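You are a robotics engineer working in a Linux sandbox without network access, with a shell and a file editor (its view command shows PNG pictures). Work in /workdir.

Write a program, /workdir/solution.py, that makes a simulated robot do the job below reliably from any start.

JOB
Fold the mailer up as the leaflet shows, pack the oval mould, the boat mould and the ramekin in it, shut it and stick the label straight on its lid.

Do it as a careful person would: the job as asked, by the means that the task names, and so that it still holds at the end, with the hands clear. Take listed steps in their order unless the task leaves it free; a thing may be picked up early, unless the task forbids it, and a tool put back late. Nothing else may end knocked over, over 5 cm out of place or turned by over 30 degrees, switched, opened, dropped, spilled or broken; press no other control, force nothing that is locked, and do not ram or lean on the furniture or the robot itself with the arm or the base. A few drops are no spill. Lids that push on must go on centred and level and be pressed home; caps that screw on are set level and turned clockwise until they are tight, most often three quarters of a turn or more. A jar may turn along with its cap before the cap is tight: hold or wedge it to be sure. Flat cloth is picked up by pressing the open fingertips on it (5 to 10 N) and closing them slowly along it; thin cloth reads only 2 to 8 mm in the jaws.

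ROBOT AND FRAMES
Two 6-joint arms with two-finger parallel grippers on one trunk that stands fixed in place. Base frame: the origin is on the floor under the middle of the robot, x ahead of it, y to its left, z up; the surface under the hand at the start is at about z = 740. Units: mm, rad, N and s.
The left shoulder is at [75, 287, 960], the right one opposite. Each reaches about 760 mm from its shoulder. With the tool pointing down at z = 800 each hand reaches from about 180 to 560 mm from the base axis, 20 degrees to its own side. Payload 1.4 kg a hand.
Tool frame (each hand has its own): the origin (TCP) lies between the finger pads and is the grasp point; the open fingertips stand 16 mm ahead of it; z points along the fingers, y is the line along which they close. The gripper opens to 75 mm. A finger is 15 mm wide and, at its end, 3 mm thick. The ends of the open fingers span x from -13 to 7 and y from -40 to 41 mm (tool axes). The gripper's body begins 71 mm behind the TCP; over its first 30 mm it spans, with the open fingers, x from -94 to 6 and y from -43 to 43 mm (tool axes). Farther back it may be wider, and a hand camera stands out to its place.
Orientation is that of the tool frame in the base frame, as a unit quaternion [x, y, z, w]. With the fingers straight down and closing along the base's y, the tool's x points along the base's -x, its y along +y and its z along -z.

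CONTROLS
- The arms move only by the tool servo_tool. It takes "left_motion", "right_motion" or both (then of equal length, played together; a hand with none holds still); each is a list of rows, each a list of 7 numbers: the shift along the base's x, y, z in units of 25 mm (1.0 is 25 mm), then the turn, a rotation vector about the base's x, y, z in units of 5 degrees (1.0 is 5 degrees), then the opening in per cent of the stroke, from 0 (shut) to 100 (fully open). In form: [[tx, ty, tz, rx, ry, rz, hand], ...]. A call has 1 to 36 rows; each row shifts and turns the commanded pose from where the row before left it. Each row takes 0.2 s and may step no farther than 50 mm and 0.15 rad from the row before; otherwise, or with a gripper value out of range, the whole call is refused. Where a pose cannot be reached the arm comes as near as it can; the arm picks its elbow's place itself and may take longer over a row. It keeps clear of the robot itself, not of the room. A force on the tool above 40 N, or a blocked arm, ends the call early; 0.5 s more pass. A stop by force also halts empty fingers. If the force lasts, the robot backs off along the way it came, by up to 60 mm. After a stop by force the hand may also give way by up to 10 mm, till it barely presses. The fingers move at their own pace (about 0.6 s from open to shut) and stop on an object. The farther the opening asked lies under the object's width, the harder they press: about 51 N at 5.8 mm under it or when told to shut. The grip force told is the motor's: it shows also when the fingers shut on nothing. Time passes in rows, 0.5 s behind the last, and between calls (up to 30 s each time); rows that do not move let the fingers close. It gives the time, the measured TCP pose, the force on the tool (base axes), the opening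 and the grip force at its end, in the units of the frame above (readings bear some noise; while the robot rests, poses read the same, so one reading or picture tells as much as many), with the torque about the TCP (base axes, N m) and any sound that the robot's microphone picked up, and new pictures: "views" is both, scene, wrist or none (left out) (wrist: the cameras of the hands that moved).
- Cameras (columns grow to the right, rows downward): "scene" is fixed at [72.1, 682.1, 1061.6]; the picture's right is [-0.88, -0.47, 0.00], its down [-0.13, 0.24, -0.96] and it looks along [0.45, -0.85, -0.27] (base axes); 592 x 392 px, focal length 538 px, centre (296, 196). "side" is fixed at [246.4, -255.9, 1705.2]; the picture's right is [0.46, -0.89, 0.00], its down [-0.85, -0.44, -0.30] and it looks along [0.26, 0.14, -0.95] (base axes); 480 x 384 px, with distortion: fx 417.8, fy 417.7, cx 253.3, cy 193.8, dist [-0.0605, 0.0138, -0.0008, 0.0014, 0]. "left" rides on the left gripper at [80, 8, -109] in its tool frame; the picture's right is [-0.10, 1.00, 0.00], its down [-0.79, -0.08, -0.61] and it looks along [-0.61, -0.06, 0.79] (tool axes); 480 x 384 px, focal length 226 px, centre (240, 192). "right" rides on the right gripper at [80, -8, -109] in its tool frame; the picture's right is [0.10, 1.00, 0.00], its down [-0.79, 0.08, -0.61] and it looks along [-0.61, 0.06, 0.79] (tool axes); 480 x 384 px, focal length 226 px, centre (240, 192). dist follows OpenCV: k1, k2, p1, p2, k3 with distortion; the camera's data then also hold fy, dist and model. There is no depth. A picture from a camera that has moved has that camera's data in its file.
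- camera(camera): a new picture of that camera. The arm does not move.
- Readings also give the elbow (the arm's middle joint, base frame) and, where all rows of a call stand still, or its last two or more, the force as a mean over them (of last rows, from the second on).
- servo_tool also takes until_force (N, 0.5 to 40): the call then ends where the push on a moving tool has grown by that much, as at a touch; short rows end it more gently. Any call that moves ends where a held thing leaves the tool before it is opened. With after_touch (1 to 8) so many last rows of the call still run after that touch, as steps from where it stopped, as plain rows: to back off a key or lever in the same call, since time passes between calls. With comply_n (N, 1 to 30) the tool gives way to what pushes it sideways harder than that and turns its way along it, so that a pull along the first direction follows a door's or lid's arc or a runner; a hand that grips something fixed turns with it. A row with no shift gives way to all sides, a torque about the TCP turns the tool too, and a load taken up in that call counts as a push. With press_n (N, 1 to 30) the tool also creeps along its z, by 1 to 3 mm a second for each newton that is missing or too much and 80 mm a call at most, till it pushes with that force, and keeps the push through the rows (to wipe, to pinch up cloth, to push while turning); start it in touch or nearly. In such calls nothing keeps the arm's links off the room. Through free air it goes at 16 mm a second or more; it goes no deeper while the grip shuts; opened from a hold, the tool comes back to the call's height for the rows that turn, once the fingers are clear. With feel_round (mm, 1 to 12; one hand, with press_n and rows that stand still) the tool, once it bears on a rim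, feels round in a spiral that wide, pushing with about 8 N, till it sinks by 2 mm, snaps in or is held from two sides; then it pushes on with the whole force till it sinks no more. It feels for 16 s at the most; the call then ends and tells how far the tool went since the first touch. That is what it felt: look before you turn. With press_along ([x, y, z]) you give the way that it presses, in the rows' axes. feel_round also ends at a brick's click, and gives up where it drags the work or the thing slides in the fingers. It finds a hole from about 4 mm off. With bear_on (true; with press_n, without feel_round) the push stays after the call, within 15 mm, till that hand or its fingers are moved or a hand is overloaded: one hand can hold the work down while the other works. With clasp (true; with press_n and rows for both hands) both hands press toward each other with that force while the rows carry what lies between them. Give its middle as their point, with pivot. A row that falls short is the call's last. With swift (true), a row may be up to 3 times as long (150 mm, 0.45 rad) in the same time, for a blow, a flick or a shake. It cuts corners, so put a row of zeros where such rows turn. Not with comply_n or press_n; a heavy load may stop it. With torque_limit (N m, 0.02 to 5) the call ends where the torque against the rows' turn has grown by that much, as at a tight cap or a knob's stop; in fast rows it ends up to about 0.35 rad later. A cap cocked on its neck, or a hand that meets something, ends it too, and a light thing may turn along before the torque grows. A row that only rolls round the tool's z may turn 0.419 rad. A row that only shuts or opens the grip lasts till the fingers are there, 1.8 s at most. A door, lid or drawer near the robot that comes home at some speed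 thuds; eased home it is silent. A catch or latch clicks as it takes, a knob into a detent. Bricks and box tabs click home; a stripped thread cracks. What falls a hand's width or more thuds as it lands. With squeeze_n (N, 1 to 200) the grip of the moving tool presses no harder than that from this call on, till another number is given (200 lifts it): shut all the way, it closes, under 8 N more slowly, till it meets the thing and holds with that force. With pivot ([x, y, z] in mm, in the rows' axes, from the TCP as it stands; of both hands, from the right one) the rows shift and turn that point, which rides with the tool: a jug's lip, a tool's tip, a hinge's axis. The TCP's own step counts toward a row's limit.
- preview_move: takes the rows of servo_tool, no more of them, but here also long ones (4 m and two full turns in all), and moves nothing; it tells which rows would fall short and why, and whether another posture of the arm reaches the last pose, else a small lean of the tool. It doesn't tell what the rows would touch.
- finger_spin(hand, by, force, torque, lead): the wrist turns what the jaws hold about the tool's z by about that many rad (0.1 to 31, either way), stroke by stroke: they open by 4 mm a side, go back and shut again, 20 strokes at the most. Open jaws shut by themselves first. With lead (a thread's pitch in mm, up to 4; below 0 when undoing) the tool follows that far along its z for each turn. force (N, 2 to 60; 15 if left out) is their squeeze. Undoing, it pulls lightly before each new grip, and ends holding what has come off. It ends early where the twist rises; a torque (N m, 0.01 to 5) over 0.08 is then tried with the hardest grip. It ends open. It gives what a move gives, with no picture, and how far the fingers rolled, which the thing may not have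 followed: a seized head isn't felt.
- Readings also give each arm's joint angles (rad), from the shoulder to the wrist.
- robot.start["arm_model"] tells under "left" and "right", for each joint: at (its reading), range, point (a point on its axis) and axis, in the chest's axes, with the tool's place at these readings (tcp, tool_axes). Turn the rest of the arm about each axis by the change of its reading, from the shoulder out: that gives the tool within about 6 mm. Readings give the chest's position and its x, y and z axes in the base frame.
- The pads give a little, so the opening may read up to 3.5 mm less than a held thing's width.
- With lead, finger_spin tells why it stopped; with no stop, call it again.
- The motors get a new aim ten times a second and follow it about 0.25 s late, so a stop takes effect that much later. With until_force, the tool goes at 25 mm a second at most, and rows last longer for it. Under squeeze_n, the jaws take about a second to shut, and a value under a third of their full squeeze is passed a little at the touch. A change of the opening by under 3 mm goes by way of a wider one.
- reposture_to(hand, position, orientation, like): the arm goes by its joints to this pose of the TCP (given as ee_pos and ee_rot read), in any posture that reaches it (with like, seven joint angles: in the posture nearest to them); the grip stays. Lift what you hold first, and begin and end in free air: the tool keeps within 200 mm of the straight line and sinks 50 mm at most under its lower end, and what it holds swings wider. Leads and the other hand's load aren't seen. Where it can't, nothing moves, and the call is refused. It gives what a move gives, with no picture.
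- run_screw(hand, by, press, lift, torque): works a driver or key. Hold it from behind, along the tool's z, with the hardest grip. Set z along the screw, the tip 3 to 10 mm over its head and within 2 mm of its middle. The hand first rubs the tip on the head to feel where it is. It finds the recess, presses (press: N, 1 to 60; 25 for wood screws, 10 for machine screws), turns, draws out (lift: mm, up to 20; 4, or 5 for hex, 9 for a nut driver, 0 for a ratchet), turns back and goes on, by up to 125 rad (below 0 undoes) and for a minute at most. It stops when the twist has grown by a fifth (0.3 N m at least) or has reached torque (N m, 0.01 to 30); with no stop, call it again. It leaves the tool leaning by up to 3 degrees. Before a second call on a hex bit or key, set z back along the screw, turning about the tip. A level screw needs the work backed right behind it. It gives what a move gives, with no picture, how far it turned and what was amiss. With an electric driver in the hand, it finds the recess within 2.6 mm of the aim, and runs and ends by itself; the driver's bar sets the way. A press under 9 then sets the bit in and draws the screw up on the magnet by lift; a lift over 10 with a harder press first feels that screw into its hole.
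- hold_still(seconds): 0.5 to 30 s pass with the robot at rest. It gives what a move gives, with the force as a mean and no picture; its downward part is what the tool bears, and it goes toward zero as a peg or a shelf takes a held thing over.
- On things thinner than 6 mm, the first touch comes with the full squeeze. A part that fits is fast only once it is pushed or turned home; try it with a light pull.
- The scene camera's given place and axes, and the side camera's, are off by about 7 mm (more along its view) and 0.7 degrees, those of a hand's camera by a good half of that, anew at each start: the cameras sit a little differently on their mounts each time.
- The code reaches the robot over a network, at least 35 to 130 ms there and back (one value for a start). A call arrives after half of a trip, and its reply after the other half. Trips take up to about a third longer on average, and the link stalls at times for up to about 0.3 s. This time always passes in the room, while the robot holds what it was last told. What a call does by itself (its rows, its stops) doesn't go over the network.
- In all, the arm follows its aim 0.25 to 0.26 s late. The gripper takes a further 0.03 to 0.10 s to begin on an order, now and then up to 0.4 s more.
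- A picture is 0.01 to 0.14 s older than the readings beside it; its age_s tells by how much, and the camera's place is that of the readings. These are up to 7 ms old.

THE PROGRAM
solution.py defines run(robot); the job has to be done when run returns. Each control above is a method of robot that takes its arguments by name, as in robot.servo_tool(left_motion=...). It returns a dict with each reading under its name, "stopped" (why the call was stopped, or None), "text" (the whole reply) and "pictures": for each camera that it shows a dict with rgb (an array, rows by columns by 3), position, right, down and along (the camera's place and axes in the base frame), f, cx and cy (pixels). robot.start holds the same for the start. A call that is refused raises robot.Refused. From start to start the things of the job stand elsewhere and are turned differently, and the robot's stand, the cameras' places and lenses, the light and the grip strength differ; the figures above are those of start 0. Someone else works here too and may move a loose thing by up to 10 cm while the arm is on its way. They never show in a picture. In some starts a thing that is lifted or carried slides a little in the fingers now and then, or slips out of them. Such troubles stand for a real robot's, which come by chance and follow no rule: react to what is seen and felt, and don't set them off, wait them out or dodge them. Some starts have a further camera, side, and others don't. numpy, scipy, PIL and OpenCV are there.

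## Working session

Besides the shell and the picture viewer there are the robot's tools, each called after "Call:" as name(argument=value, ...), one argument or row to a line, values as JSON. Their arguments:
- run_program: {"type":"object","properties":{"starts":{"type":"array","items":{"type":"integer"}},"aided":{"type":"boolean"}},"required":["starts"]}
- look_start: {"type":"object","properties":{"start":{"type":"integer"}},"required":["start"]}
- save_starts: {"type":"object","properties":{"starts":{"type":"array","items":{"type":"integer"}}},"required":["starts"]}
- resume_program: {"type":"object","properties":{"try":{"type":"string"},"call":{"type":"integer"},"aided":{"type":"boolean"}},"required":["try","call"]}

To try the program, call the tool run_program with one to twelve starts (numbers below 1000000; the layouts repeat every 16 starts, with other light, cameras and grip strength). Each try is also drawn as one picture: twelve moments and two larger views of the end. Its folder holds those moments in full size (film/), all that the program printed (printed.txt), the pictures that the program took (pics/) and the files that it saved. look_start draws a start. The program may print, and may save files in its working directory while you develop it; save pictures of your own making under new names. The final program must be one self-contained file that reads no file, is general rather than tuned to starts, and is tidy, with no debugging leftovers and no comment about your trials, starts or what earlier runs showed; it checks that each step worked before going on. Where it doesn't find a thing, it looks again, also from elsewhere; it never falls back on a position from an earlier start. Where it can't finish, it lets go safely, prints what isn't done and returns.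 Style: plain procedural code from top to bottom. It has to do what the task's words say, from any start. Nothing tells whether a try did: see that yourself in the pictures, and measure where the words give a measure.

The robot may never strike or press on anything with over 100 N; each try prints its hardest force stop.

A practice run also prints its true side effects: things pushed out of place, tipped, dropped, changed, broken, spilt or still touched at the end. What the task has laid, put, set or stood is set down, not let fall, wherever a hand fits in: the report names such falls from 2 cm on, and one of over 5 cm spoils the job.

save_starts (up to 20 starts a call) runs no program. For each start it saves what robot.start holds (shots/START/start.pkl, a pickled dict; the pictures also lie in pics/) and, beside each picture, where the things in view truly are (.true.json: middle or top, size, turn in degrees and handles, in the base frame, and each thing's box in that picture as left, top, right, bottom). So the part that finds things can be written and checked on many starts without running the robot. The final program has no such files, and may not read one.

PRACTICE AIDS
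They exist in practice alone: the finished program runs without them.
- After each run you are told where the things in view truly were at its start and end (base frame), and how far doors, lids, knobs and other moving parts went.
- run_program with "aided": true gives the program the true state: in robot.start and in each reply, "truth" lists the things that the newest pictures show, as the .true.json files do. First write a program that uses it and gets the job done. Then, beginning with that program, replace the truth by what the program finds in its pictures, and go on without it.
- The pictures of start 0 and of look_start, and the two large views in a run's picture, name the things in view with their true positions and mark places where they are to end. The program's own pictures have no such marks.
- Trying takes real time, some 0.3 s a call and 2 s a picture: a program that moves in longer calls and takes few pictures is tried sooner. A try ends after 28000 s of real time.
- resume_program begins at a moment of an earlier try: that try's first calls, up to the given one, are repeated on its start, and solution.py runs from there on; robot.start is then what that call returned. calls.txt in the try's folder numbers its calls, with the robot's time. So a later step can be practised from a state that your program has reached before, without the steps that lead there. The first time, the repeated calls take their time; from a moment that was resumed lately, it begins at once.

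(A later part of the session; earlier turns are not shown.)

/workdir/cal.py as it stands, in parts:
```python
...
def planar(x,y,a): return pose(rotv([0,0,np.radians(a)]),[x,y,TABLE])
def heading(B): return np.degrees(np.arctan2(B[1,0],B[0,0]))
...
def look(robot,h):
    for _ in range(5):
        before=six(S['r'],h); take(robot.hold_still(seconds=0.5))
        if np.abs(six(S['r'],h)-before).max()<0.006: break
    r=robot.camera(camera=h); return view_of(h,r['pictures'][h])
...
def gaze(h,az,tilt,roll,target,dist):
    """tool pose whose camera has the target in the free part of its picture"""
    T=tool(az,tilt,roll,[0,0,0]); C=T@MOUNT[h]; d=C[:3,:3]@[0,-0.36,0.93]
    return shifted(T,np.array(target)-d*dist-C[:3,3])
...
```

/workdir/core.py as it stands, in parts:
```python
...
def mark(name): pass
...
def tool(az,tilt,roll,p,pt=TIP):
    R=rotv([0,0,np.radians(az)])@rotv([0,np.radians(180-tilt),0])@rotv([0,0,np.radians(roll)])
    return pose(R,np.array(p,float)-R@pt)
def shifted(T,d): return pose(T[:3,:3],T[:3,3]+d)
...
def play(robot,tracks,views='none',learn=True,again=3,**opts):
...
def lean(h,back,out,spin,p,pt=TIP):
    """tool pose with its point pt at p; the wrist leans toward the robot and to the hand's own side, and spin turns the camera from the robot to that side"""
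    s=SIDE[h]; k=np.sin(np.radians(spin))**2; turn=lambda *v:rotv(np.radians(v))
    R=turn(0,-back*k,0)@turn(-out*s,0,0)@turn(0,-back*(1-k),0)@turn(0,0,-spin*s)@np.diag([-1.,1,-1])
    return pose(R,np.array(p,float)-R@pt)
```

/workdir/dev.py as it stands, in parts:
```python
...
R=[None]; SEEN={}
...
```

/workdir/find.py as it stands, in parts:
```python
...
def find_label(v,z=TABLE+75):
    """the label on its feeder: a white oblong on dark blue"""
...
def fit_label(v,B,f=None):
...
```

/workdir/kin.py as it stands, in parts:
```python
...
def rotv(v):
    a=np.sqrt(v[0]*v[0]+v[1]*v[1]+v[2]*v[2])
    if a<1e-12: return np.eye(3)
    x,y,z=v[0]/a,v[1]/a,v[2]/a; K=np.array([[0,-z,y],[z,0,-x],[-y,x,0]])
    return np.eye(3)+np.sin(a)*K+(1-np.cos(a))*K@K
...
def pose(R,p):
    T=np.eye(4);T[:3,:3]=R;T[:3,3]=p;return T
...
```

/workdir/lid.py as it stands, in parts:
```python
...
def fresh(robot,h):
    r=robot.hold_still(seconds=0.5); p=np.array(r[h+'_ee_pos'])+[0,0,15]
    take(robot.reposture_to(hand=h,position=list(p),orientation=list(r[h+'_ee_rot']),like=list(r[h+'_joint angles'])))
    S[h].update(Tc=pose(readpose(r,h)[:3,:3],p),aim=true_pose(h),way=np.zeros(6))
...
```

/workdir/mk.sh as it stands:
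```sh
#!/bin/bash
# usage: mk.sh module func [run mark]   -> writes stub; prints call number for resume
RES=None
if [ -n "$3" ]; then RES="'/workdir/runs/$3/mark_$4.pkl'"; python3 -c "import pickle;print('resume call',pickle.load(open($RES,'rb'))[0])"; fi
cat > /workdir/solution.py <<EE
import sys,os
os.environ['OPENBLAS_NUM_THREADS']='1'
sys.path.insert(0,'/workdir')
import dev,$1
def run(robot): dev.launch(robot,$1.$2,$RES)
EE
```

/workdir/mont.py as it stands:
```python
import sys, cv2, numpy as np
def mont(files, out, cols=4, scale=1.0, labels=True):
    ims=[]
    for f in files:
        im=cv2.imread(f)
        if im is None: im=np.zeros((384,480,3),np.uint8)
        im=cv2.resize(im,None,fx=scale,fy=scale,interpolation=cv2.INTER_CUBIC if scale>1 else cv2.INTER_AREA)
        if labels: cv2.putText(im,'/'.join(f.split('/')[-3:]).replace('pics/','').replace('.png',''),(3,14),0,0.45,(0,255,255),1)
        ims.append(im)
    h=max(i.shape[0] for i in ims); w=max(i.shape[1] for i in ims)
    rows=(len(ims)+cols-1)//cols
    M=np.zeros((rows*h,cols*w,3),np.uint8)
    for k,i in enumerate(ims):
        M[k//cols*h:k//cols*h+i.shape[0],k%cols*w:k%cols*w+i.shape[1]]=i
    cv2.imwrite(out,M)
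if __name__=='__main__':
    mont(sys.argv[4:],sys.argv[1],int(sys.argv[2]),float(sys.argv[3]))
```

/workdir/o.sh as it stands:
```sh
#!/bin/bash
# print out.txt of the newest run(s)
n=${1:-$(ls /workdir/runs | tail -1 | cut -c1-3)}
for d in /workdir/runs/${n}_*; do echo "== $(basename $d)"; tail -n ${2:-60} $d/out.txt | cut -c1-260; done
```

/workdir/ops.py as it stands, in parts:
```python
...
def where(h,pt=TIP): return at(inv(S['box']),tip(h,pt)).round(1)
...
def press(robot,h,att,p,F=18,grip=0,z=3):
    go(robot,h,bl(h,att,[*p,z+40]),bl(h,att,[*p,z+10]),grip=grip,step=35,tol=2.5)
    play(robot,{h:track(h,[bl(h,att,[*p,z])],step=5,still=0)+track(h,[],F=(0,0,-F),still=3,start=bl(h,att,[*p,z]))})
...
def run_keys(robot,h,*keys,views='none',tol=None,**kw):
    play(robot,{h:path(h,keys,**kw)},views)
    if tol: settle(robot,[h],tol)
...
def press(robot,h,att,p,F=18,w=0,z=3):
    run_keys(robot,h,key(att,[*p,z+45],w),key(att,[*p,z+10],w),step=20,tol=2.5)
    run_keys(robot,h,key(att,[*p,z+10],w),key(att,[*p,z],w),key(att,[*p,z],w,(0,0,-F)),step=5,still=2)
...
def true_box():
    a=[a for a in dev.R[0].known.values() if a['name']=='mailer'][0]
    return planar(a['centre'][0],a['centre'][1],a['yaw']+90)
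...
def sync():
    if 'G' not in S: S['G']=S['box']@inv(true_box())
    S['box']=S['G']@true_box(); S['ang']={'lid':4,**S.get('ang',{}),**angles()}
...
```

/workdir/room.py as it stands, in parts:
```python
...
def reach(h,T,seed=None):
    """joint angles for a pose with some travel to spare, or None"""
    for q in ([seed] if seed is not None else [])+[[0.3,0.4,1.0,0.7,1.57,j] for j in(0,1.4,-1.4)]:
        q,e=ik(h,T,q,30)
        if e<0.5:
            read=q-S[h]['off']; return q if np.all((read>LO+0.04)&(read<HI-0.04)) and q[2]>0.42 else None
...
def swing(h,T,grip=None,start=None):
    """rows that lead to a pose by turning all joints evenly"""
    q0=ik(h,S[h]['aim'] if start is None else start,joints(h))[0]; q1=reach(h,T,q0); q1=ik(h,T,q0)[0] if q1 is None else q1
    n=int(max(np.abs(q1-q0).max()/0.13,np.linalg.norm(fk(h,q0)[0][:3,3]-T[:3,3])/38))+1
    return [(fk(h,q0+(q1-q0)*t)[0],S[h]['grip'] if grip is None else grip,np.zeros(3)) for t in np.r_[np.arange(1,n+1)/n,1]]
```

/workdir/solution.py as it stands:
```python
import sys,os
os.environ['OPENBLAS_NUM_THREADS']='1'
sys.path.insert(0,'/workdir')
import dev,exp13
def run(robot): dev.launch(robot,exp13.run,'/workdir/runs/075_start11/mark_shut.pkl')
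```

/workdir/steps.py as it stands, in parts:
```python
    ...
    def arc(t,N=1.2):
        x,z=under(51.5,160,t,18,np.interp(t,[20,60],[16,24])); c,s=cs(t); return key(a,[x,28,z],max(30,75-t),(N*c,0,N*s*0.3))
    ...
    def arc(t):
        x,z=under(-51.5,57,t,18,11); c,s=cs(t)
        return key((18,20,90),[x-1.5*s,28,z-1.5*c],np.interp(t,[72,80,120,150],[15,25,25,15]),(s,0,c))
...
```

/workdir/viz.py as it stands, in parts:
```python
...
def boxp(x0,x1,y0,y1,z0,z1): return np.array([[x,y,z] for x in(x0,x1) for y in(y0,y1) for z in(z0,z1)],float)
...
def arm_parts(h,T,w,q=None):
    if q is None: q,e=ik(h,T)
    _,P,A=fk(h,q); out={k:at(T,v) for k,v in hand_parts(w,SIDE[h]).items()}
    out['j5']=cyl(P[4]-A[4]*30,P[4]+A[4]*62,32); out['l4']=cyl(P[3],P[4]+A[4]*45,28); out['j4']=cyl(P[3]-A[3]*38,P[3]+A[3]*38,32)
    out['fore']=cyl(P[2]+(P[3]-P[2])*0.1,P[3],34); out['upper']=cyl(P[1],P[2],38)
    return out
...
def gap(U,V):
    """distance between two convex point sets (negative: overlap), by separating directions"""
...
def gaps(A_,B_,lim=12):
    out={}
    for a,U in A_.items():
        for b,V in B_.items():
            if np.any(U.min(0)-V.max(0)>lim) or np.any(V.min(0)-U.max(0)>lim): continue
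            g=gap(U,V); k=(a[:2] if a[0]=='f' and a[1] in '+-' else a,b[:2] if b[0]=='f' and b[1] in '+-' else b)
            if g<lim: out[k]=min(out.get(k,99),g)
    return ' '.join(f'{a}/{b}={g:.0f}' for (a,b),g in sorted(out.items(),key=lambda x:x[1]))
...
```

View /workdir/pics/o.png

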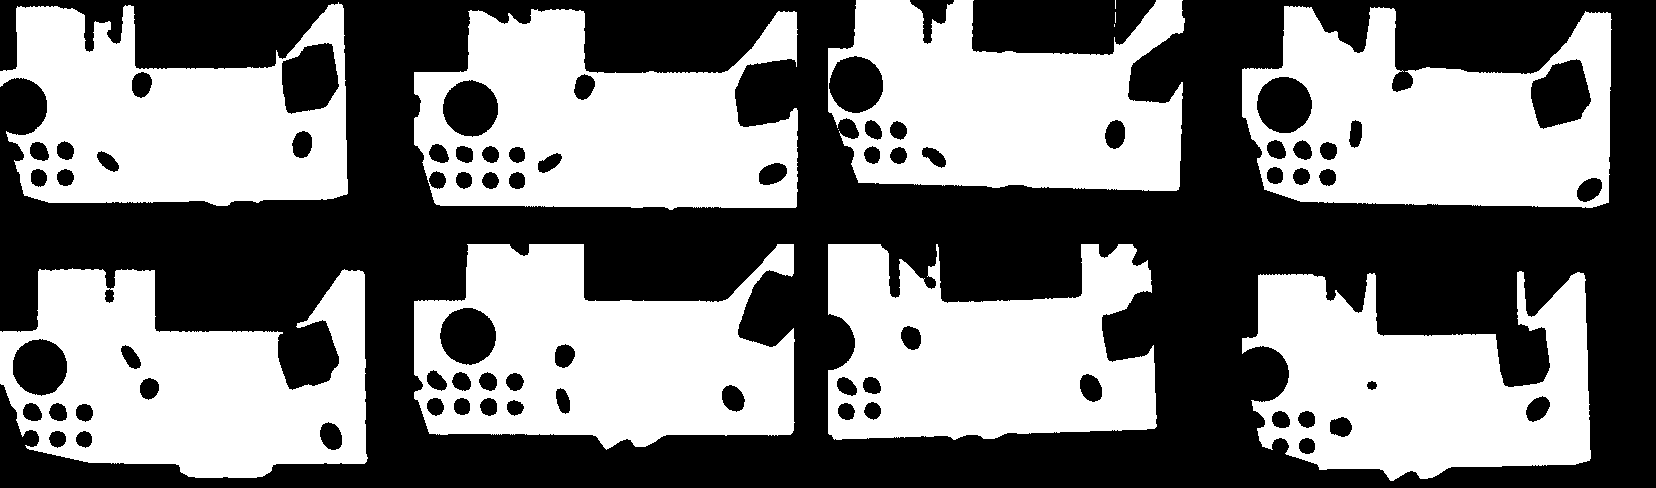

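```bash
cd /workdir; cat > label.py <<'E'
from lid import *
from room import *
def thing(n): return [a for a in dev.R[0].known.values() if a['name']==n][0]
def snap(robot,name,cams=(L,R)):
    ims=[robot.camera(camera=c)['pictures'][c]['rgb'][:384] for c in cams]
    cv2.imwrite(f's{dev.R[0].n:03d}_{name}.png',np.hstack(ims)[...,::-1]); a=thing('label'); b=true_box()
    print(name,at(inv(b),a['centre']),'yaw',round(a['yaw']+90-heading(b)),a['tilt'],a['foot_top_z'],{k:v for k,v in a.items() if k not in('name','centre','yaw','tilt','size','foot_top_z','box')},'tip',where(R),where(L),S['r']['right_width'],S['r']['right_ft_force'],b[:2,3])
def pinch_pose(B,x,z,y=0,pitch=33):
    Rm=rotv([0,np.radians(pitch),0])@tool(-30,90,-90,[0,0,0])[:3,:3]; return B@pose(Rm,np.array([x,y,z])-Rm@TIP)
def take_label(robot):
    B=S['label']; play(robot,{R:swing(R,pinch_pose(B,-75,70,10),24)}); go(robot,R,pinch_pose(B,-62,18,8),step=15)
    B=fit_label(look(robot,R),B); print('refit',(inv(S['label'])@B)[:3,3],heading(inv(S['label'])@B)); S['label']=B
    go(robot,R,pinch_pose(B,-44,3),step=10,tol=1.5); go(robot,R,pinch_pose(B,-31,2),step=5,tol=1); snap(robot,'at')
    go(robot,R,grip=0,still=4); snap(robot,'pinch')
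    go(robot,R,pinch_pose(B,-29,20),pinch_pose(B,-30,45),pinch_pose(B,-40,80),step=6); snap(robot,'up')
def lay_label(robot):
    B=S['box']@shifted(np.eye(4),[0,-18,61]); arc=lambda a:pinch_pose(B,38-68.5*cs(a)[0],68.5*cs(a)[1])
    play(robot,{R:swing(R,shifted(arc(33),[0,0,45]))}); go(robot,R,shifted(arc(33),[0,0,10]),step=12,tol=1); snap(robot,'over'); mark('over')
    for a in(33,20,10,4): go(robot,R,arc(a),step=4); snap(robot,f'arc{a}')
    mark('laid'); a=(0,25,60)
    run_keys(robot,L,key(a,[10,60,140]),key(a,[10,-18,80]),step=20); press(robot,L,a,[10,-18],6,z=61); snap(robot,'press')
    go(robot,R,shifted(arc(4),[0,0,2.5]),grip=6,still=3); snap(robot,'open')
    go(robot,R,shifted(arc(4),bv([-14,0,4])),step=3); snap(robot,'out'); go(robot,R,shifted(arc(4),bv([-25,-40,50])),step=15)
    run_keys(robot,L,key(a,[10,-18,70]),key(a,[10,40,140])); snap(robot,'end')
def run(robot):
    robot.camera(camera='side'); fresh(robot,L); fresh(robot,R); sync(); S['table']=S['G']@planar(354,-434,0)
    go(robot,R,shifted(S[R]['aim'],[0,-80,60])); play(robot,{R:swing(R,tool(0,15,0,[430,-300,930]),75),L:swing(L,tool(-60,25,0,[380,130,900]),75)})
    S['label']=find_label(look(robot,R)); print(S['label'][:3,3],at(S['G'],thing('label')['centre'])); take_label(robot); mark('label'); lay_label(robot)
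E
./mk.sh label run 075_start11 shut
```

```text
resume call 231
```

Call:
resume_program(
  try="075_start11",
  call=231,
  aided=true,
)

```text
start 11: the program ran to its end; ended at 535 s after 67 calls; force stops 0; side effects: sb label is still touched; picture: runs/079_start11/film.png
truly, at the start (base frame, mm): mailer middle [427.0, -25.0, 741.0], turned -90.0 degrees; oval mould middle [450.0, -374.0, 749.0], turned -26.0 degrees; mailer inside top [431.0, -25.0, 743.0], turned -90.0 degrees; boat mould middle [470.0, 304.0, 748.0], turned 167.0 degrees; ramekin middle [577.0, 300.0, 751.0], turned 129.0 degrees; label middle [524.0, -355.0, 815.0], turned -90.0 degrees; mailer right front ear middle [348.0, -132.0, 741.0], turned to -0.0 degrees (shut 90.0, open 0.0); mailer left front ear middle [348.0, 83.0, 741.0], turned to -0.0 degrees (shut 90.0, open 0.0); mailer right wall top middle [427.0, -174.0, 741.0], turned to -0.0 degrees (shut 90.0, open 0.0); mailer right outer wall middle [427.0, -142.0, 741.0], turned to -0.0 degrees (shut 90.0, open 0.0); mailer right inner wall middle [427.0, -206.0, 741.0], turned to -0.0 degrees (shut 90.0, open 0.0); mailer left wall top middle [427.0, 125.0, 741.0], turned to -0.0 degrees (shut 90.0, open 0.0); mailer left outer wall middle [427.0, 93.0, 741.0], turned to -0.0 degrees (shut 90.0, open 0.0); mailer left inner wall middle [427.0, 157.0, 741.0], turned to -0.0 degrees (shut 90.0, open 0.0); mailer front wall middle [347.0, -24.0, 741.0], turned to -0.0 degrees (shut 90.0, open 0.0); mailer right back ear middle [506.0, -132.0, 741.0], turned to 0.0 degrees (shut 90.0, open 0.0)
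truly, at the end (base frame, mm): mailer middle [400.0, 12.0, 741.0], turned -88.0 degrees; oval mould middle [450.0, -374.0, 749.0], turned -26.0 degrees; boat mould middle [470.0, 304.0, 748.0], turned 167.0 degrees; ramekin middle [577.0, 300.0, 751.0], turned 129.0 degrees; label middle [428.0, -158.0, 800.0], turned -98.0 degrees; mailer right wall top middle [403.0, -73.0, 799.0], turned to 93.4 degrees (shut 90.0, open 0.0); mailer right outer wall middle [403.0, -77.0, 771.0], turned to 89.5 degrees (shut 90.0, open 0.0); mailer right inner wall middle [403.0, -69.0, 771.0], turned to 85.9 degrees (shut 90.0, open 0.0); mailer right front ear middle [373.0, -74.0, 769.0], turned to 89.4 degrees (shut 90.0, open 0.0); mailer lid middle [407.0, 12.0, 797.0], turned to 98.0 degrees (shut 90.0, open 0.0); mailer back wall middle [454.0, 14.0, 771.0], turned to 84.6 degrees (shut 90.0, open 0.0); mailer tuck flap middle [354.0, 10.0, 769.0], turned to 80.8 degrees (shut 90.0, open 0.0); mailer front wall middle [348.0, 10.0, 770.0], turned to 89.0 degrees (shut 90.0, open 0.0); mailer left wall top middle [397.0, 97.0, 799.0], turned to 92.8 degrees (shut 90.0, open 0.0); mailer left lid wing middle [405.0, 88.0, 776.0], turned to 92.0 degrees (shut 90.0, open 0.0); mailer left inner wall middle [397.0, 93.0, 771.0], turned to 86.5 degrees (shut 90.0, open 0.0)
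truly, parts that move: mailer right front ear turns from 90 (shut) to 0 (open) degrees: -0 at the start, -0 to 89.4 on the way, 89.4 at the end; mailer left front ear turns from 90 (shut) to 0 (open) degrees: -0 at the start, -0 to 89.4 on the way, 89.4 at the end; mailer right wall top turns from 90 (shut) to 0 (open) degrees: -0 at the start, -0 to 93.5 on the way, 93.4 at the end; mailer right outer wall turns from 90 (shut) to 0 (open) degrees: -0 at the start, -0 to 89.5 on the way, 89.5 at the end; mailer right inner wall turns from 90 (shut) to 0 (open) degrees: -0 at the start, -0 to 85.9 on the way, 85.9 at the end; mailer left wall top turns from 90 (shut) to 0 (open) degrees: -0 at the start, -0 to 92.8 on the way, 92.8 at the end; mailer left outer wall turns from 90 (shut) to 0 (open) degrees: -0 at the start, -0 to 89.5 on the way, 89.5 at the end; mailer left inner wall turns from 90 (shut) to 0 (open) degrees: -0 at the start, -0 to 86.5 on the way, 86.5 at the end
```

```bash
cd /workdir; ./o.sh "" 100 | cut -c1-190; d=$(ls -d runs/* | tail -1); python3 mont.py pics/o.png 2 0.75 $d/s*.png
```

```text
== 079_start11
240 [ 519.8 -368.4  817.6] [ 523.6 -367.6  815. ]
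244 refit [-0.1 -0.5  1.3] -0.4541109002471009
253 at [ 104.8 -370.    75. ] yaw -3 0 [815.0, 816.0] {} tip [  69.5 -368.6   81.1] [-26.6 130.4 164.5] 23.9 [-5.0, 0.5, 3.3] [400.   9.]
256 pinch [ 107.7 -371.1   82. ] yaw -3 0 [815.0, 829.0] {} tip [  72.6 -369.7   86.6] [-26.3 130.3 164.8] 0.3 [-0.2, 1.8, 4.6] [400.   9.]
259 up [  90.8 -369.3  139. ] yaw -2 37 [856.0, 902.0] {} tip [  61.4 -367.8  160.5] [-26.5 129.8 165.5] 0.3 [6.1, 1.5, -3.2] [400.   9.]
259 MARK label
260 NOTE right hand out of reach, approached as far as the arm can row 9 (row 9: the arm would meet the other arm; short by 13.0 mm and 0.017 rad)
267 over [  62.1 -133.4   77. ] yaw -5 41 [792.0, 841.0] {} tip [  32.7 -128.4   99.3] [-25.9 129.5 166.1] 0.3 [-1.1, -3.8, 1.7] [400.   9.]
267 MARK over
270 arc33 [  60.  -135.3   58. ] yaw -5 39 [774.0, 822.0] {} tip [  30.6 -130.1   80.1] [-25.9 129.5 166.1] 0.3 [-0.3, 0.3, 2.2] [400.   9.]
273 arc20 [  50.6 -141.8   52. ] yaw -5 39 [769.0, 816.0] {} tip [  24.1 -129.6   74.1] [-25.3 129.2 167.4] 0.3 [-1.9, -2.2, 7.1] [403.  16.]
276 arc10 [  49.6 -142.8   58. ] yaw -5 37 [775.0, 820.0] {} tip [  21.6 -130.5   77.3] [-25.3 129.2 167.4] 0.3 [-2.6, -1.0, 12.1] [403.  15.]
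279 arc4 [  45.5 -144.6   53. ] yaw -7 36 [771.0, 816.0] {} tip [  17.7 -128.8   71.1] [-25.3 129.2 167.4] 0.3 [-3.0, -8.8, 15.5] [404.  18.]
279 MARK laid
280 STOP stopped in row 3 (left hand): the arm was blocked (arm near the other 
281 NOTE left hand out of reach, approached as far as the arm can row 2 (row 2: the arm would meet the other arm; short by 19.0 mm and 0.052 rad)
282 NOTE left hand out of reach, approached as far as the arm can row 1 (row 1: the arm would meet the other arm; short by 7.0 mm and 0.0 rad)
283 NOTE left hand out of reach, approached as far as the arm can row 1 (row 1: the arm would meet the other arm; short by 3.0 mm and 0.017 rad)
284 NOTE left hand out of reach, approached as far as the arm can row 1 (row 1: the arm would meet the other arm; short by 4.0 mm and 0.017 rad)
285 NOTE left hand out of reach, approached as far as the arm can row 1 (row 1: the arm would meet the other arm; short by 4.0 mm and 0.017 rad)
286 NOTE left hand out of reach, approached as far as the arm can row 1 (row 1: the arm would meet the other arm; short by 11.0 mm and 0.07 rad)
288 press [  45.5 -144.6   54. ] yaw -7 36 [771.0, 817.0] {} tip [  18.7 -128.8   73.7] [-23.4  96.8 157.2] 0.3 [0.2, -1.2, 0.1] [404.  18.]
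289 NOTE right hand out of reach, approached as far as the arm can row 1 (row 1: the arm would meet the other arm; short by 27.0 mm and 0.035 rad)
291 open [  23.7 -139.4   39. ] yaw 12 85 [740.0, 818.0] {} tip [  20.  -130.3   75.7] [-23.4  96.8 157.2] 6.6 [-0.9, -2.0, 1.3] [404.  18.]
292 NOTE right hand out of reach, approached as far as the arm can row 3 (row 3: the arm would meet the other arm; short by 11.0 mm and 0.052 rad)
294 out [   9.1 -141.4   59. ] yaw -10 103 [761.0, 836.0] {} tip [   9.9 -137.2   94.5] [-22.9  96.5 157.8] 6.6 [2.9, 2.2, -3.2] [400.  12.]
295 NOTE right hand out of reach, approached as far as the arm can row 3 (row 3: the arm would meet the other arm; short by 13.0 mm and 0.017 rad)
298 end [  22.1 -170.9   60. ] yaw -10 94 [759.0, 841.0] {} tip [  18.5 -169.4   97.3] [  8.9 149.6 274.5] 6.6 [1.4, 3.1, -3.8] [400.  12.]
298 MARK end
298 END real 89 cpu 3 sim None
```

View /workdir/pics/o.png

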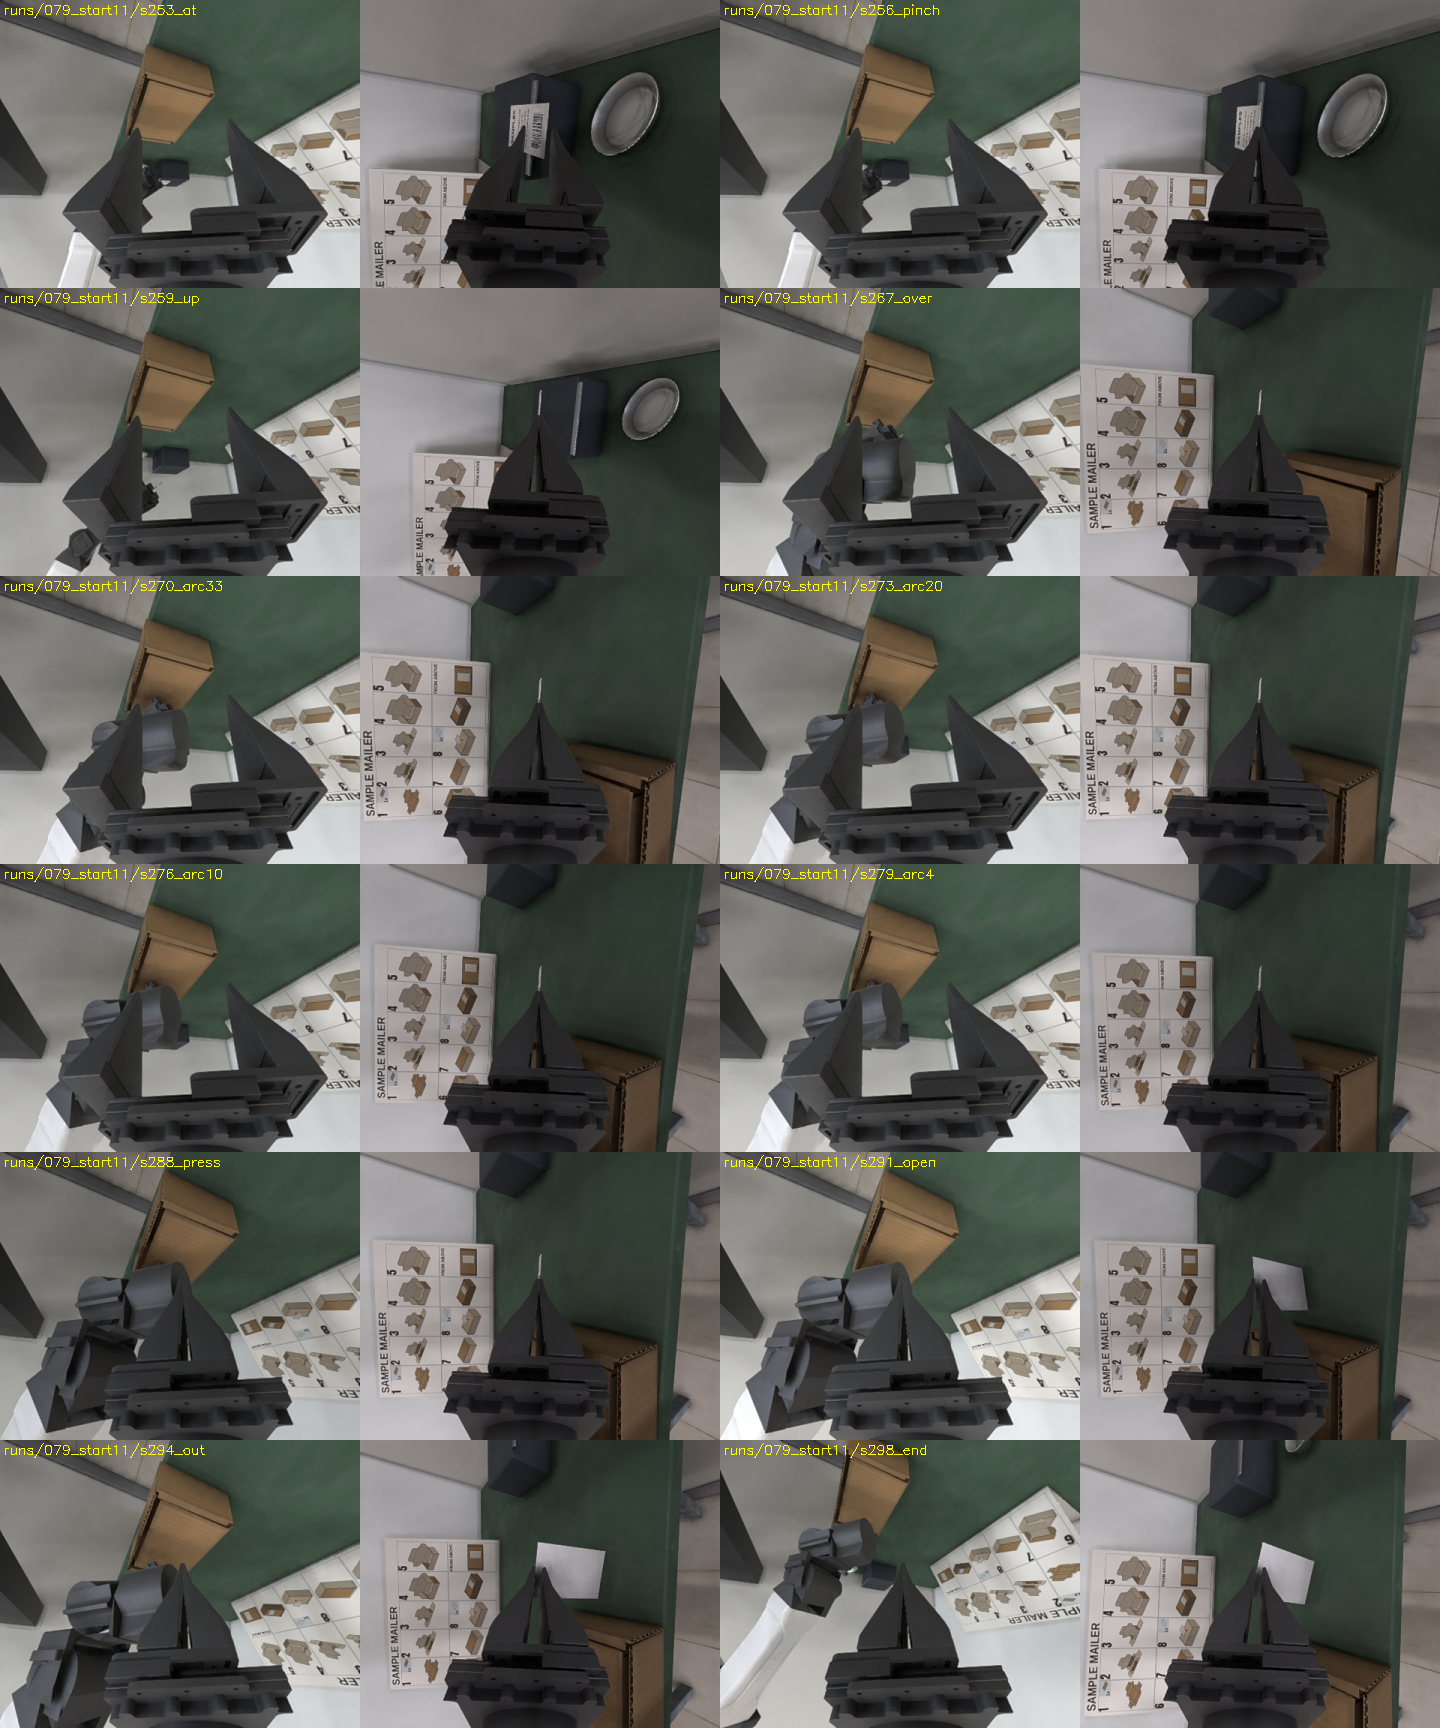

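```bash
cd /workdir; python3 - <<'E'
s=open('label.py').read()
s=s.replace("    go(robot,R,grip=0,still=4); snap(robot,'pinch')\n","    jaw(robot,R,0)\n").replace("tol=1); snap(robot,'at')","tol=1)").replace("step=6); snap(robot,'up')","step=6)")
a=s.index("    mark('laid')"); b=s.index('def run')
s=s[:a]+'''    mark('laid'); jaw(robot,R,5); snap(robot,'open')
    go(robot,R,shifted(arc(4),bv([-14,0,3])),step=3); snap(robot,'out'); go(robot,R,shifted(arc(4),bv([-25,-40,50])),step=15); snap(robot,'end'); mark('off')
'''+s[b:]
s=s.replace("L:swing(L,tool(-60,25,0,[380,130,900]),75)","L:swing(L,gaze(L,-85,40,0,[400,0,800],260),75)")
open('label.py','w').write(s)
E
./mk.sh label run 075_start11 shut
```

```text
resume call 231
```

Call:
resume_program(
  try="075_start11",
  call=231,
  aided=true,
)

```text
start 11: the program ran to its end; ended at 522 s after 49 calls; force stops 0; side effects: sb label is still touched; picture: runs/080_start11/film.png
truly, at the start (base frame, mm): mailer middle [427.0, -25.0, 741.0], turned -90.0 degrees; oval mould middle [450.0, -374.0, 749.0], turned -26.0 degrees; mailer inside top [431.0, -25.0, 743.0], turned -90.0 degrees; boat mould middle [470.0, 304.0, 748.0], turned 167.0 degrees; ramekin middle [577.0, 300.0, 751.0], turned 129.0 degrees; label middle [524.0, -355.0, 815.0], turned -90.0 degrees; mailer right front ear middle [348.0, -132.0, 741.0], turned to -0.0 degrees (shut 90.0, open 0.0); mailer left front ear middle [348.0, 83.0, 741.0], turned to -0.0 degrees (shut 90.0, open 0.0); mailer right wall top middle [427.0, -174.0, 741.0], turned to -0.0 degrees (shut 90.0, open 0.0); mailer right outer wall middle [427.0, -142.0, 741.0], turned to -0.0 degrees (shut 90.0, open 0.0); mailer right inner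 wall middle [427.0, -206.0, 741.0], turned to -0.0 degrees (shut 90.0, open 0.0); mailer left wall top middle [427.0, 125.0, 741.0], turned to -0.0 degrees (shut 90.0, open 0.0); mailer left outer wall middle [427.0, 93.0, 741.0], turned to -0.0 degrees (shut 90.0, open 0.0); mailer left inner wall middle [427.0, 157.0, 741.0], turned to -0.0 degrees (shut 90.0, open 0.0); mailer front wall middle [347.0, -24.0, 741.0], turned to -0.0 degrees (shut 90.0, open 0.0); mailer right back ear middle [506.0, -132.0, 741.0], turned to 0.0 degrees (shut 90.0, open 0.0)
truly, at the end (base frame, mm): mailer middle [389.0, -37.0, 741.0], turned -92.0 degrees; oval mould middle [450.0, -374.0, 749.0], turned -26.0 degrees; boat mould middle [470.0, 304.0, 748.0], turned 167.0 degrees; ramekin middle [577.0, 300.0, 751.0], turned 129.0 degrees; label middle [403.0, -217.0, 837.0], turned -133.0 degrees; mailer right wall top middle [386.0, -122.0, 799.0], turned to 93.5 degrees (shut 90.0, open 0.0); mailer left wall top middle [392.0, 48.0, 799.0], turned to 92.8 degrees (shut 90.0, open 0.0); mailer right outer wall middle [386.0, -125.0, 771.0], turned to 89.5 degrees (shut 90.0, open 0.0); mailer right lid wing middle [392.0, -113.0, 776.0], turned to 92.3 degrees (shut 90.0, open 0.0); mailer right inner wall middle [386.0, -118.0, 771.0], turned to 85.8 degrees (shut 90.0, open 0.0); mailer right front ear middle [357.0, -121.0, 769.0], turned to 89.4 degrees (shut 90.0, open 0.0); mailer left lid wing middle [398.0, 39.0, 776.0], turned to 92.0 degrees (shut 90.0, open 0.0); mailer left outer wall middle [392.0, 52.0, 771.0], turned to 89.5 degrees (shut 90.0, open 0.0); mailer left inner wall middle [392.0, 45.0, 771.0], turned to 86.5 degrees (shut 90.0, open 0.0); mailer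 lid middle [394.0, -37.0, 797.0], turned to 96.1 degrees (shut 90.0, open 0.0); mailer tuck flap middle [343.0, -35.0, 769.0], turned to 82.8 degrees (shut 90.0, open 0.0)
truly, parts that move: mailer right front ear turns from 90 (shut) to 0 (open) degrees: -0 at the start, -0 to 89.4 on the way, 89.4 at the end; mailer left front ear turns from 90 (shut) to 0 (open) degrees: -0 at the start, -0 to 89.4 on the way, 89.4 at the end; mailer right wall top turns from 90 (shut) to 0 (open) degrees: -0 at the start, -0 to 93.5 on the way, 93.5 at the end; mailer right outer wall turns from 90 (shut) to 0 (open) degrees: -0 at the start, -0 to 89.5 on the way, 89.5 at the end; mailer right inner wall turns from 90 (shut) to 0 (open) degrees: -0 at the start, -0 to 85.8 on the way, 85.8 at the end; mailer left wall top turns from 90 (shut) to 0 (open) degrees: -0 at the start, -0 to 92.8 on the way, 92.8 at the end; mailer left outer wall turns from 90 (shut) to 0 (open) degrees: -0 at the start, -0 to 89.5 on the way, 89.5 at the end; mailer left inner wall turns from 90 (shut) to 0 (open) degrees: -0 at the start, -0 to 86.5 on the way, 86.5 at the end
```

```bash
cd /workdir; ./o.sh "" 100 | cut -c1-190; d=$(ls -d runs/* | tail -1); python3 mont.py pics/o.png 2 0.75 $d/s*.png
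```

```text
== 080_start11
240 [ 519.6 -368.9  817. ] [ 523.6 -367.6  815. ]
244 refit [-0.1 -0.1  1.4] -0.4080904470014404
251 MARK label
252 NOTE right hand out of reach, approached as far as the arm can row 9 (row 9: the arm would meet the other arm; short by 25.0 mm and 0.017 rad)
259 over [  67.6 -142.7   71. ] yaw -5 41 [787.0, 836.0] {} tip [  38.7 -139.    94.9] [-17.2  71.6 162.9] 0.5 [-1.0, -3.3, 2.1] [400.   9.]
259 MARK over
262 arc33 [  67.5 -145.7   58. ] yaw -5 40 [774.0, 823.0] {} tip [  37.1 -140.6   80.4] [-16.5  71.3 164.2] 0.5 [0.5, 1.0, 2.7] [400.   9.]
265 arc20 [  58.  -154.2   54. ] yaw -5 38 [770.0, 817.0] {} tip [  31.8 -141.9   74.7] [-16.5  71.3 164.2] 0.5 [-0.8, 0.0, 7.9] [404.  16.]
266 NOTE right hand out of reach, approached as far as the arm can row 2 (row 2: the arm would meet the other arm; short by 19.0 mm and 0.052 rad)
268 arc10 [  55.  -155.1   56. ] yaw -6 38 [773.0, 819.0] {} tip [  27.1 -143.8   76.7] [-16.5  71.3 164.2] 0.5 [0.6, -1.8, 6.0] [402.  15.]
269 NOTE right hand out of reach, approached as far as the arm can row 2 (row 2: the arm would meet the other arm; short by 26.0 mm and 0.087 rad)
271 arc4 [  54.3 -156.    60. ] yaw -6 38 [776.0, 824.0] {} tip [  12.3 -153.9   81.2] [-16.5  71.3 164.2] 0.5 [-0.1, -3.5, 4.9] [395.   6.]
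271 MARK laid
274 open [  31.3 -153.6   44. ] yaw -31 81 [745.0, 823.0] {} tip [  12.2 -154.    81.2] [-16.5  71.3 164.2] 4.4 [0.2, -2.8, 4.6] [395.   6.]
275 NOTE right hand out of reach, approached as far as the arm can row 2 (row 2: the arm would meet the other arm; short by 18.0 mm and 0.07 rad)
277 out [  21.6 -150.6   47. ] yaw -35 94 [749.0, 826.0] {} tip [  -6.7 -169.    85.2] [-16.5  71.3 164.2] 4.4 [4.6, 4.5, 0.0] [381. -11.]
280 end [  21.3 -180.4   96. ] yaw -40 107 [795.0, 877.0] {} tip [   4.7 -228.5  132.6] [-16.3  71.2 164.5] 4.4 [2.4, 5.9, -2.6] [389. -37.]
280 MARK off
280 MARK end
280 END real 75 cpu 3 sim None
```

View /workdir/pics/o.png

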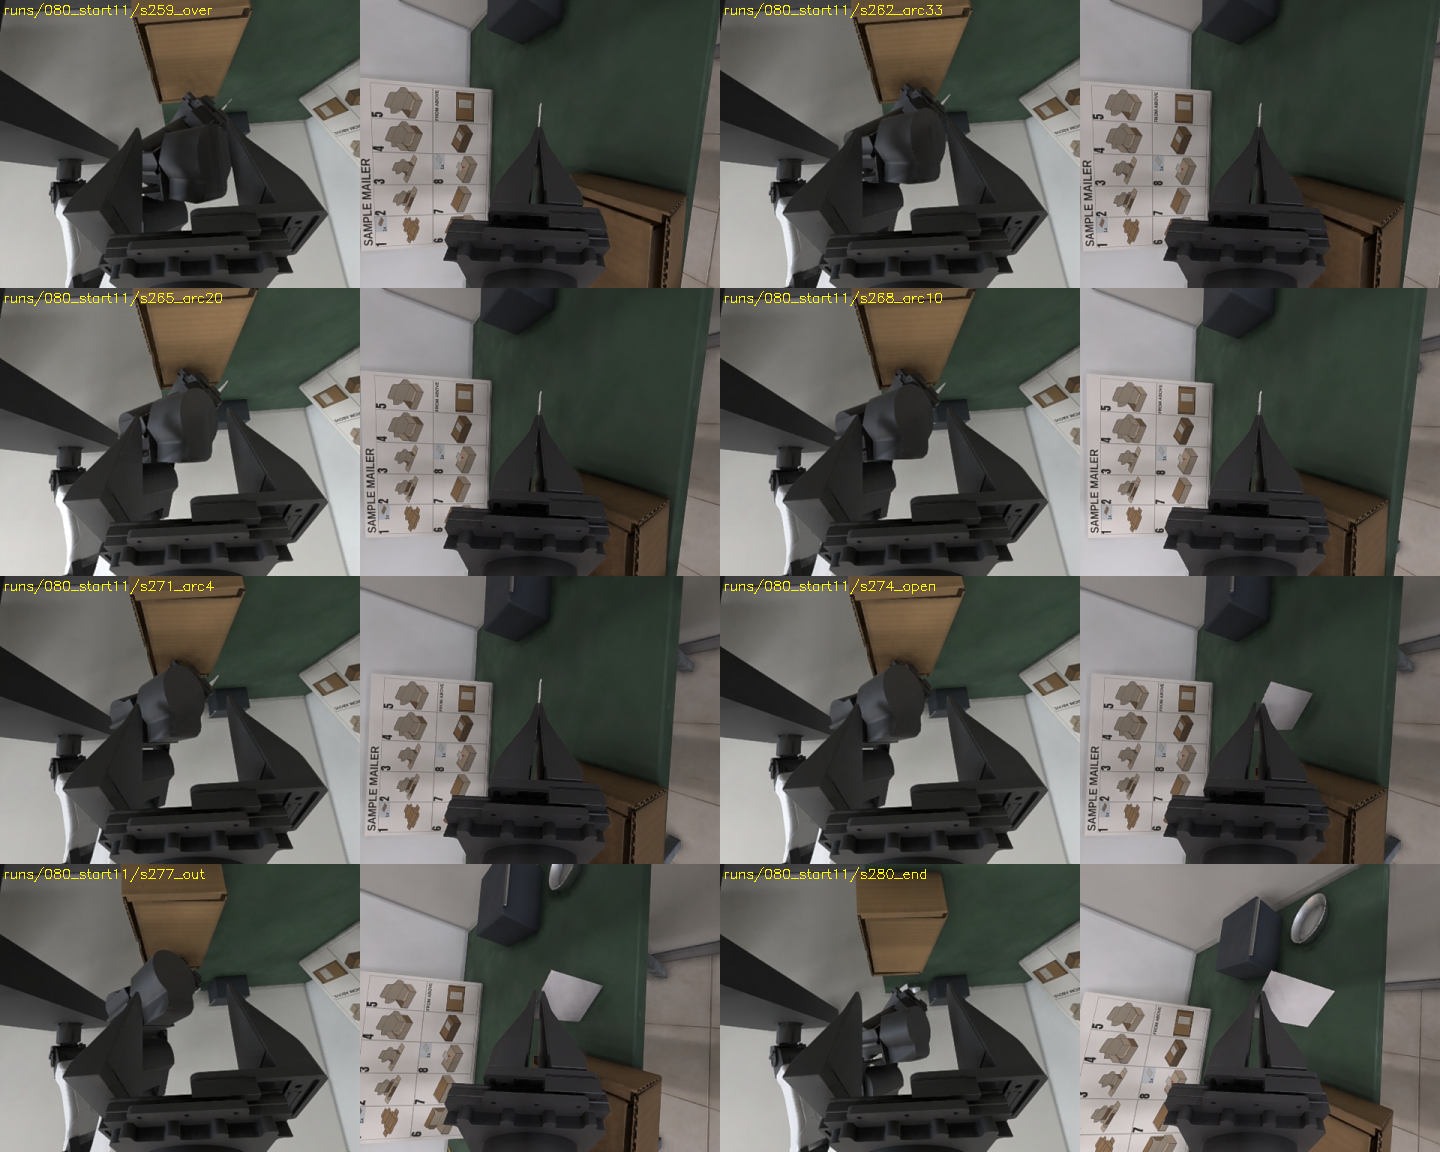

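```bash
cd /workdir; cat > t1.py <<'E'
from viz import *
from room import *
S['right']=dict(off=np.zeros(6)); S['left']=dict(off=np.zeros(6))
def grip(az,pitch,p): 
    R=rotv([0,np.radians(pitch),0])@tool(az,90,-90,[0,0,0])[:3,:3]; return pose(R,np.array(p)-R@TIP)
B=planar(400,0,0); bx={'box':at(B,boxp(-53,53,-90,90,0,61))}
for az in(-15,-22,-30):
  for pitch in(33,40,47):
    T=B@grip(az,pitch,[-31,-18,66]); q=reach('right',T)
    if q is None: print(az,pitch,'no'); continue
    p=arm_parts('right',T,4,q); print(az,pitch,{k:round(gap(v,bx['box']),1) for k,v in p.items() if gap(v,bx['box'])<8},[gaps(p,arm_parts('left',B@lean('left',*a,[15,-18,62]),0),200).split()[0] for a in((0,25,90),(0,40,90),(-10,30,60),(0,35,0))])
E
python3 t1.py
```

```text
-15 33 {'f+0': np.float64(1.4), 'f+1': np.float64(7.7), 'f-0': np.float64(4.2)} ['body/body=31', 'body/body=25', 'body/cam=29', 'body/cam=-9']
-15 40 {'f+0': np.float64(0.2), 'f-0': np.float64(4.0)} ['body/body=21', 'body/body=15', 'body/cam=22', 'body/cam=-20']
-15 47 {'f+0': np.float64(0.4), 'f-0': np.float64(3.8)} ['body/body=12', 'body/body=6', 'body/cam=16', 'body/cam=-21']
-22 33 {'f+0': np.float64(1.1), 'f+1': np.float64(6.0), 'f-0': np.float64(3.9)} ['body/body=29', 'body/body=19', 'body/cam=19', 'body/cam=-9']
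-22 40 {'f+0': np.float64(1.2), 'f+1': np.float64(7.4), 'f-0': np.float64(3.7)} ['body/body=19', 'body/body=11', 'body/cam=14', 'body/cam=-16']
-22 47 {'f+0': np.float64(1.4), 'f-0': np.float64(3.3)} ['body/body=10', 'body/body=1', 'body/cam=9', 'wrist/cam=-15']
-30 33 {'f+0': np.float64(0.8), 'f+1': np.float64(3.8), 'f+2': np.float64(4.0), 'f+3': np.float64(0.3), 'f+4': np.float64(0.9), 'f-0': np.float64(3.6)} ['body/body=26', 'body/body=15', 'body/cam=11', 'body/cam=-7']
-30 40 {'f+0': np.float64(0.9), 'f+1': np.float64(4.6), 'f+2': np.float64(7.4), 'f+3': np.float64(2.8), 'f+4': np.float64(3.5), 'f-0': np.float64(3.3)} ['body/body=18', 'body/body=7', 'body/cam=5', 'body/cam=-11']
-30 47 {'f+0': np.float64(1.0), 'f+1': np.float64(5.8), 'f+3': np.float64(5.2), 'f+4': np.float64(6.0), 'f-0': np.float64(2.9)} ['body/body=9', 'body/body=-2', 'body/cam=0', 'body/cam=-9']
```

```bash
cd /workdir; sed -i 's/L:swing(L,gaze(L,-85,40,0,\[400,0,800\],260),75)/L:swing(L,tool(-90,50,0,[430,190,850]),75)/; s/pitch=33/pitch=36/; s/arc(33)/arc(37)/g; s/for a in(33,20,10,4)/for a in(36,20,10,4)/' label.py; ./mk.sh label run 075_start11 shut
```

```text
resume call 231
```

Call:
resume_program(
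  try="075_start11",
  call=231,
  aided=true,
)

```text
start 11: the program ran to its end; ended at 522 s after 48 calls; force stops 0; side effects: sb label is still touched; picture: runs/081_start11/film.png
truly, at the start (base frame, mm): mailer middle [427.0, -25.0, 741.0], turned -90.0 degrees; oval mould middle [450.0, -374.0, 749.0], turned -26.0 degrees; mailer inside top [431.0, -25.0, 743.0], turned -90.0 degrees; boat mould middle [470.0, 304.0, 748.0], turned 167.0 degrees; ramekin middle [577.0, 300.0, 751.0], turned 129.0 degrees; label middle [524.0, -355.0, 815.0], turned -90.0 degrees; mailer right front ear middle [348.0, -132.0, 741.0], turned to -0.0 degrees (shut 90.0, open 0.0); mailer left front ear middle [348.0, 83.0, 741.0], turned to -0.0 degrees (shut 90.0, open 0.0); mailer right wall top middle [427.0, -174.0, 741.0], turned to -0.0 degrees (shut 90.0, open 0.0); mailer right outer wall middle [427.0, -142.0, 741.0], turned to -0.0 degrees (shut 90.0, open 0.0); mailer right inner wall middle [427.0, -206.0, 741.0], turned to -0.0 degrees (shut 90.0, open 0.0); mailer left wall top middle [427.0, 125.0, 741.0], turned to -0.0 degrees (shut 90.0, open 0.0); mailer left outer wall middle [427.0, 93.0, 741.0], turned to -0.0 degrees (shut 90.0, open 0.0); mailer left inner wall middle [427.0, 157.0, 741.0], turned to -0.0 degrees (shut 90.0, open 0.0); mailer front wall middle [347.0, -24.0, 741.0], turned to -0.0 degrees (shut 90.0, open 0.0); mailer right back ear middle [506.0, -132.0, 741.0], turned to 0.0 degrees (shut 90.0, open 0.0)
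truly, at the end (base frame, mm): mailer middle [354.0, -47.0, 759.0], turned -90.0 degrees; oval mould middle [450.0, -374.0, 749.0], turned -26.0 degrees; mailer inside top [358.0, -47.0, 761.0], turned -90.0 degrees; boat mould middle [470.0, 304.0, 748.0], turned 167.0 degrees; ramekin middle [577.0, 300.0, 751.0], turned 129.0 degrees; label middle [377.0, -55.0, 837.0], turned -90.0 degrees; mailer lid middle [360.0, -35.0, 819.0], turned to 90.5 degrees (shut 90.0, open 0.0); mailer tuck flap middle [308.0, -39.0, 798.0], turned to 87.9 degrees (shut 90.0, open 0.0); mailer right wall top middle [353.0, -119.0, 833.0], turned to 93.4 degrees (shut 90.0, open 0.0); mailer front wall middle [302.0, -41.0, 787.0], turned to 89.0 degrees (shut 90.0, open 0.0); mailer right lid wing middle [358.0, -114.0, 814.0], turned to 92.3 degrees (shut 90.0, open 0.0); mailer right inner wall middle [353.0, -121.0, 804.0], turned to 85.8 degrees (shut 90.0, open 0.0); mailer right outer wall middle [353.0, -128.0, 806.0], turned to 89.5 degrees (shut 90.0, open 0.0); mailer back wall middle [407.0, -42.0, 788.0], turned to 85.3 degrees (shut 90.0, open 0.0); mailer left wall top middle [354.0, 48.0, 799.0], turned to 92.8 degrees (shut 90.0, open 0.0); mailer left lid wing middle [359.0, 35.0, 784.0], turned to 92.0 degrees (shut 90.0, open 0.0)
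truly, parts that move: mailer right front ear turns from 90 (shut) to 0 (open) degrees: -0 at the start, -0 to -0 on the way, -0 at the end; mailer left front ear turns from 90 (shut) to 0 (open) degrees: -0 at the start, -0 to 89.4 on the way, 89.4 at the end; mailer right wall top turns from 90 (shut) to 0 (open) degrees: -0 at the start, -0 to 93.5 on the way, 93.4 at the end; mailer right outer wall turns from 90 (shut) to 0 (open) degrees: -0 at the start, -0 to 89.5 on the way, 89.5 at the end; mailer right inner wall turns from 90 (shut) to 0 (open) degrees: -0 at the start, -0 to 85.8 on the way, 85.8 at the end; mailer left wall top turns from 90 (shut) to 0 (open) degrees: -0 at the start, -0 to 92.8 on the way, 92.8 at the end; mailer left outer wall turns from 90 (shut) to 0 (open) degrees: -0 at the start, -0 to 89.5 on the way, 89.5 at the end; mailer left inner wall turns from 90 (shut) to 0 (open) degrees: -0 at the start, -0 to 86.5 on the way, 86.5 at the end
```

```bash
cd /workdir; ./o.sh "" 100 | cut -c1-190; d=$(ls -d runs/* | tail -1); python3 mont.py pics/o.png 2 0.75 $d/s*.png
```

```text
== 081_start11
240 [ 521.1 -368.7  817.4] [ 523.6 -367.6  815. ]
244 refit [-1.1 -0.6  1.4] -0.4863407053595834
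251 MARK label
258 over [ 16.  -18.9  90. ] yaw 0 40 [806.0, 854.0] {} tip [-16.5 -17.7 112.4] [ 24.9 189.9 111.4] 0.0 [-1.1, -2.7, -2.5] [400.   9.]
258 MARK over
261 arc36 [ 17.1 -17.9  84. ] yaw 0 39 [801.0, 848.0] {} tip [-15.9 -16.6 108. ] [ 24.6 190.3 111.4] 0.0 [-0.3, 0.6, 2.2] [400.   9.]
264 arc20 [ 14.8 -22.8  72. ] yaw 0 10 [801.0, 822.0] {} tip [-24.2 -20.1  82.3] [ 24.6 190.3 111.4] 0.0 [1.1, 1.1, 2.0] [400.   9.]
267 arc10 [ 13.8 -22.8  68. ] yaw 0 0 [801.0, 816.0] {} tip [-27.6 -18.9  75.1] [ 25.2 190.1 111.9] 0.0 [1.1, 0.7, 3.9] [397.  11.]
270 arc4 [ 13.8 -22.8  66. ] yaw 0 2 [799.0, 814.0] {} tip [-28.9 -18.   73.1] [ 25.2 190.1 111.9] 0.0 [0.4, -1.5, 5.8] [397.  11.]
270 MARK laid
273 open [ 13.8 -22.8  69. ] yaw 0 10 [800.0, 818.0] {} tip [-25.8 -17.6  79.7] [ 25.2 190.1 111.9] 4.0 [-0.2, -2.0, 1.3] [398.  12.]
276 out [ -4.5 -20.7  76. ] yaw 0 16 [808.0, 825.0] {} tip [-46.1 -19.   70.4] [ 25.2 190.1 111.9] 4.0 [1.5, 7.1, -2.5] [397.  11.]
279 end [24.1 -7.6 97. ] yaw 1 12 [817.0, 856.0] {} tip [-56.5 -57.8 111.5] [ 25.1 190.1 111.6] 4.1 [1.5, 8.5, -2.6] [353. -47.]
279 MARK off
279 MARK end
279 END real 76 cpu 2 sim None
```

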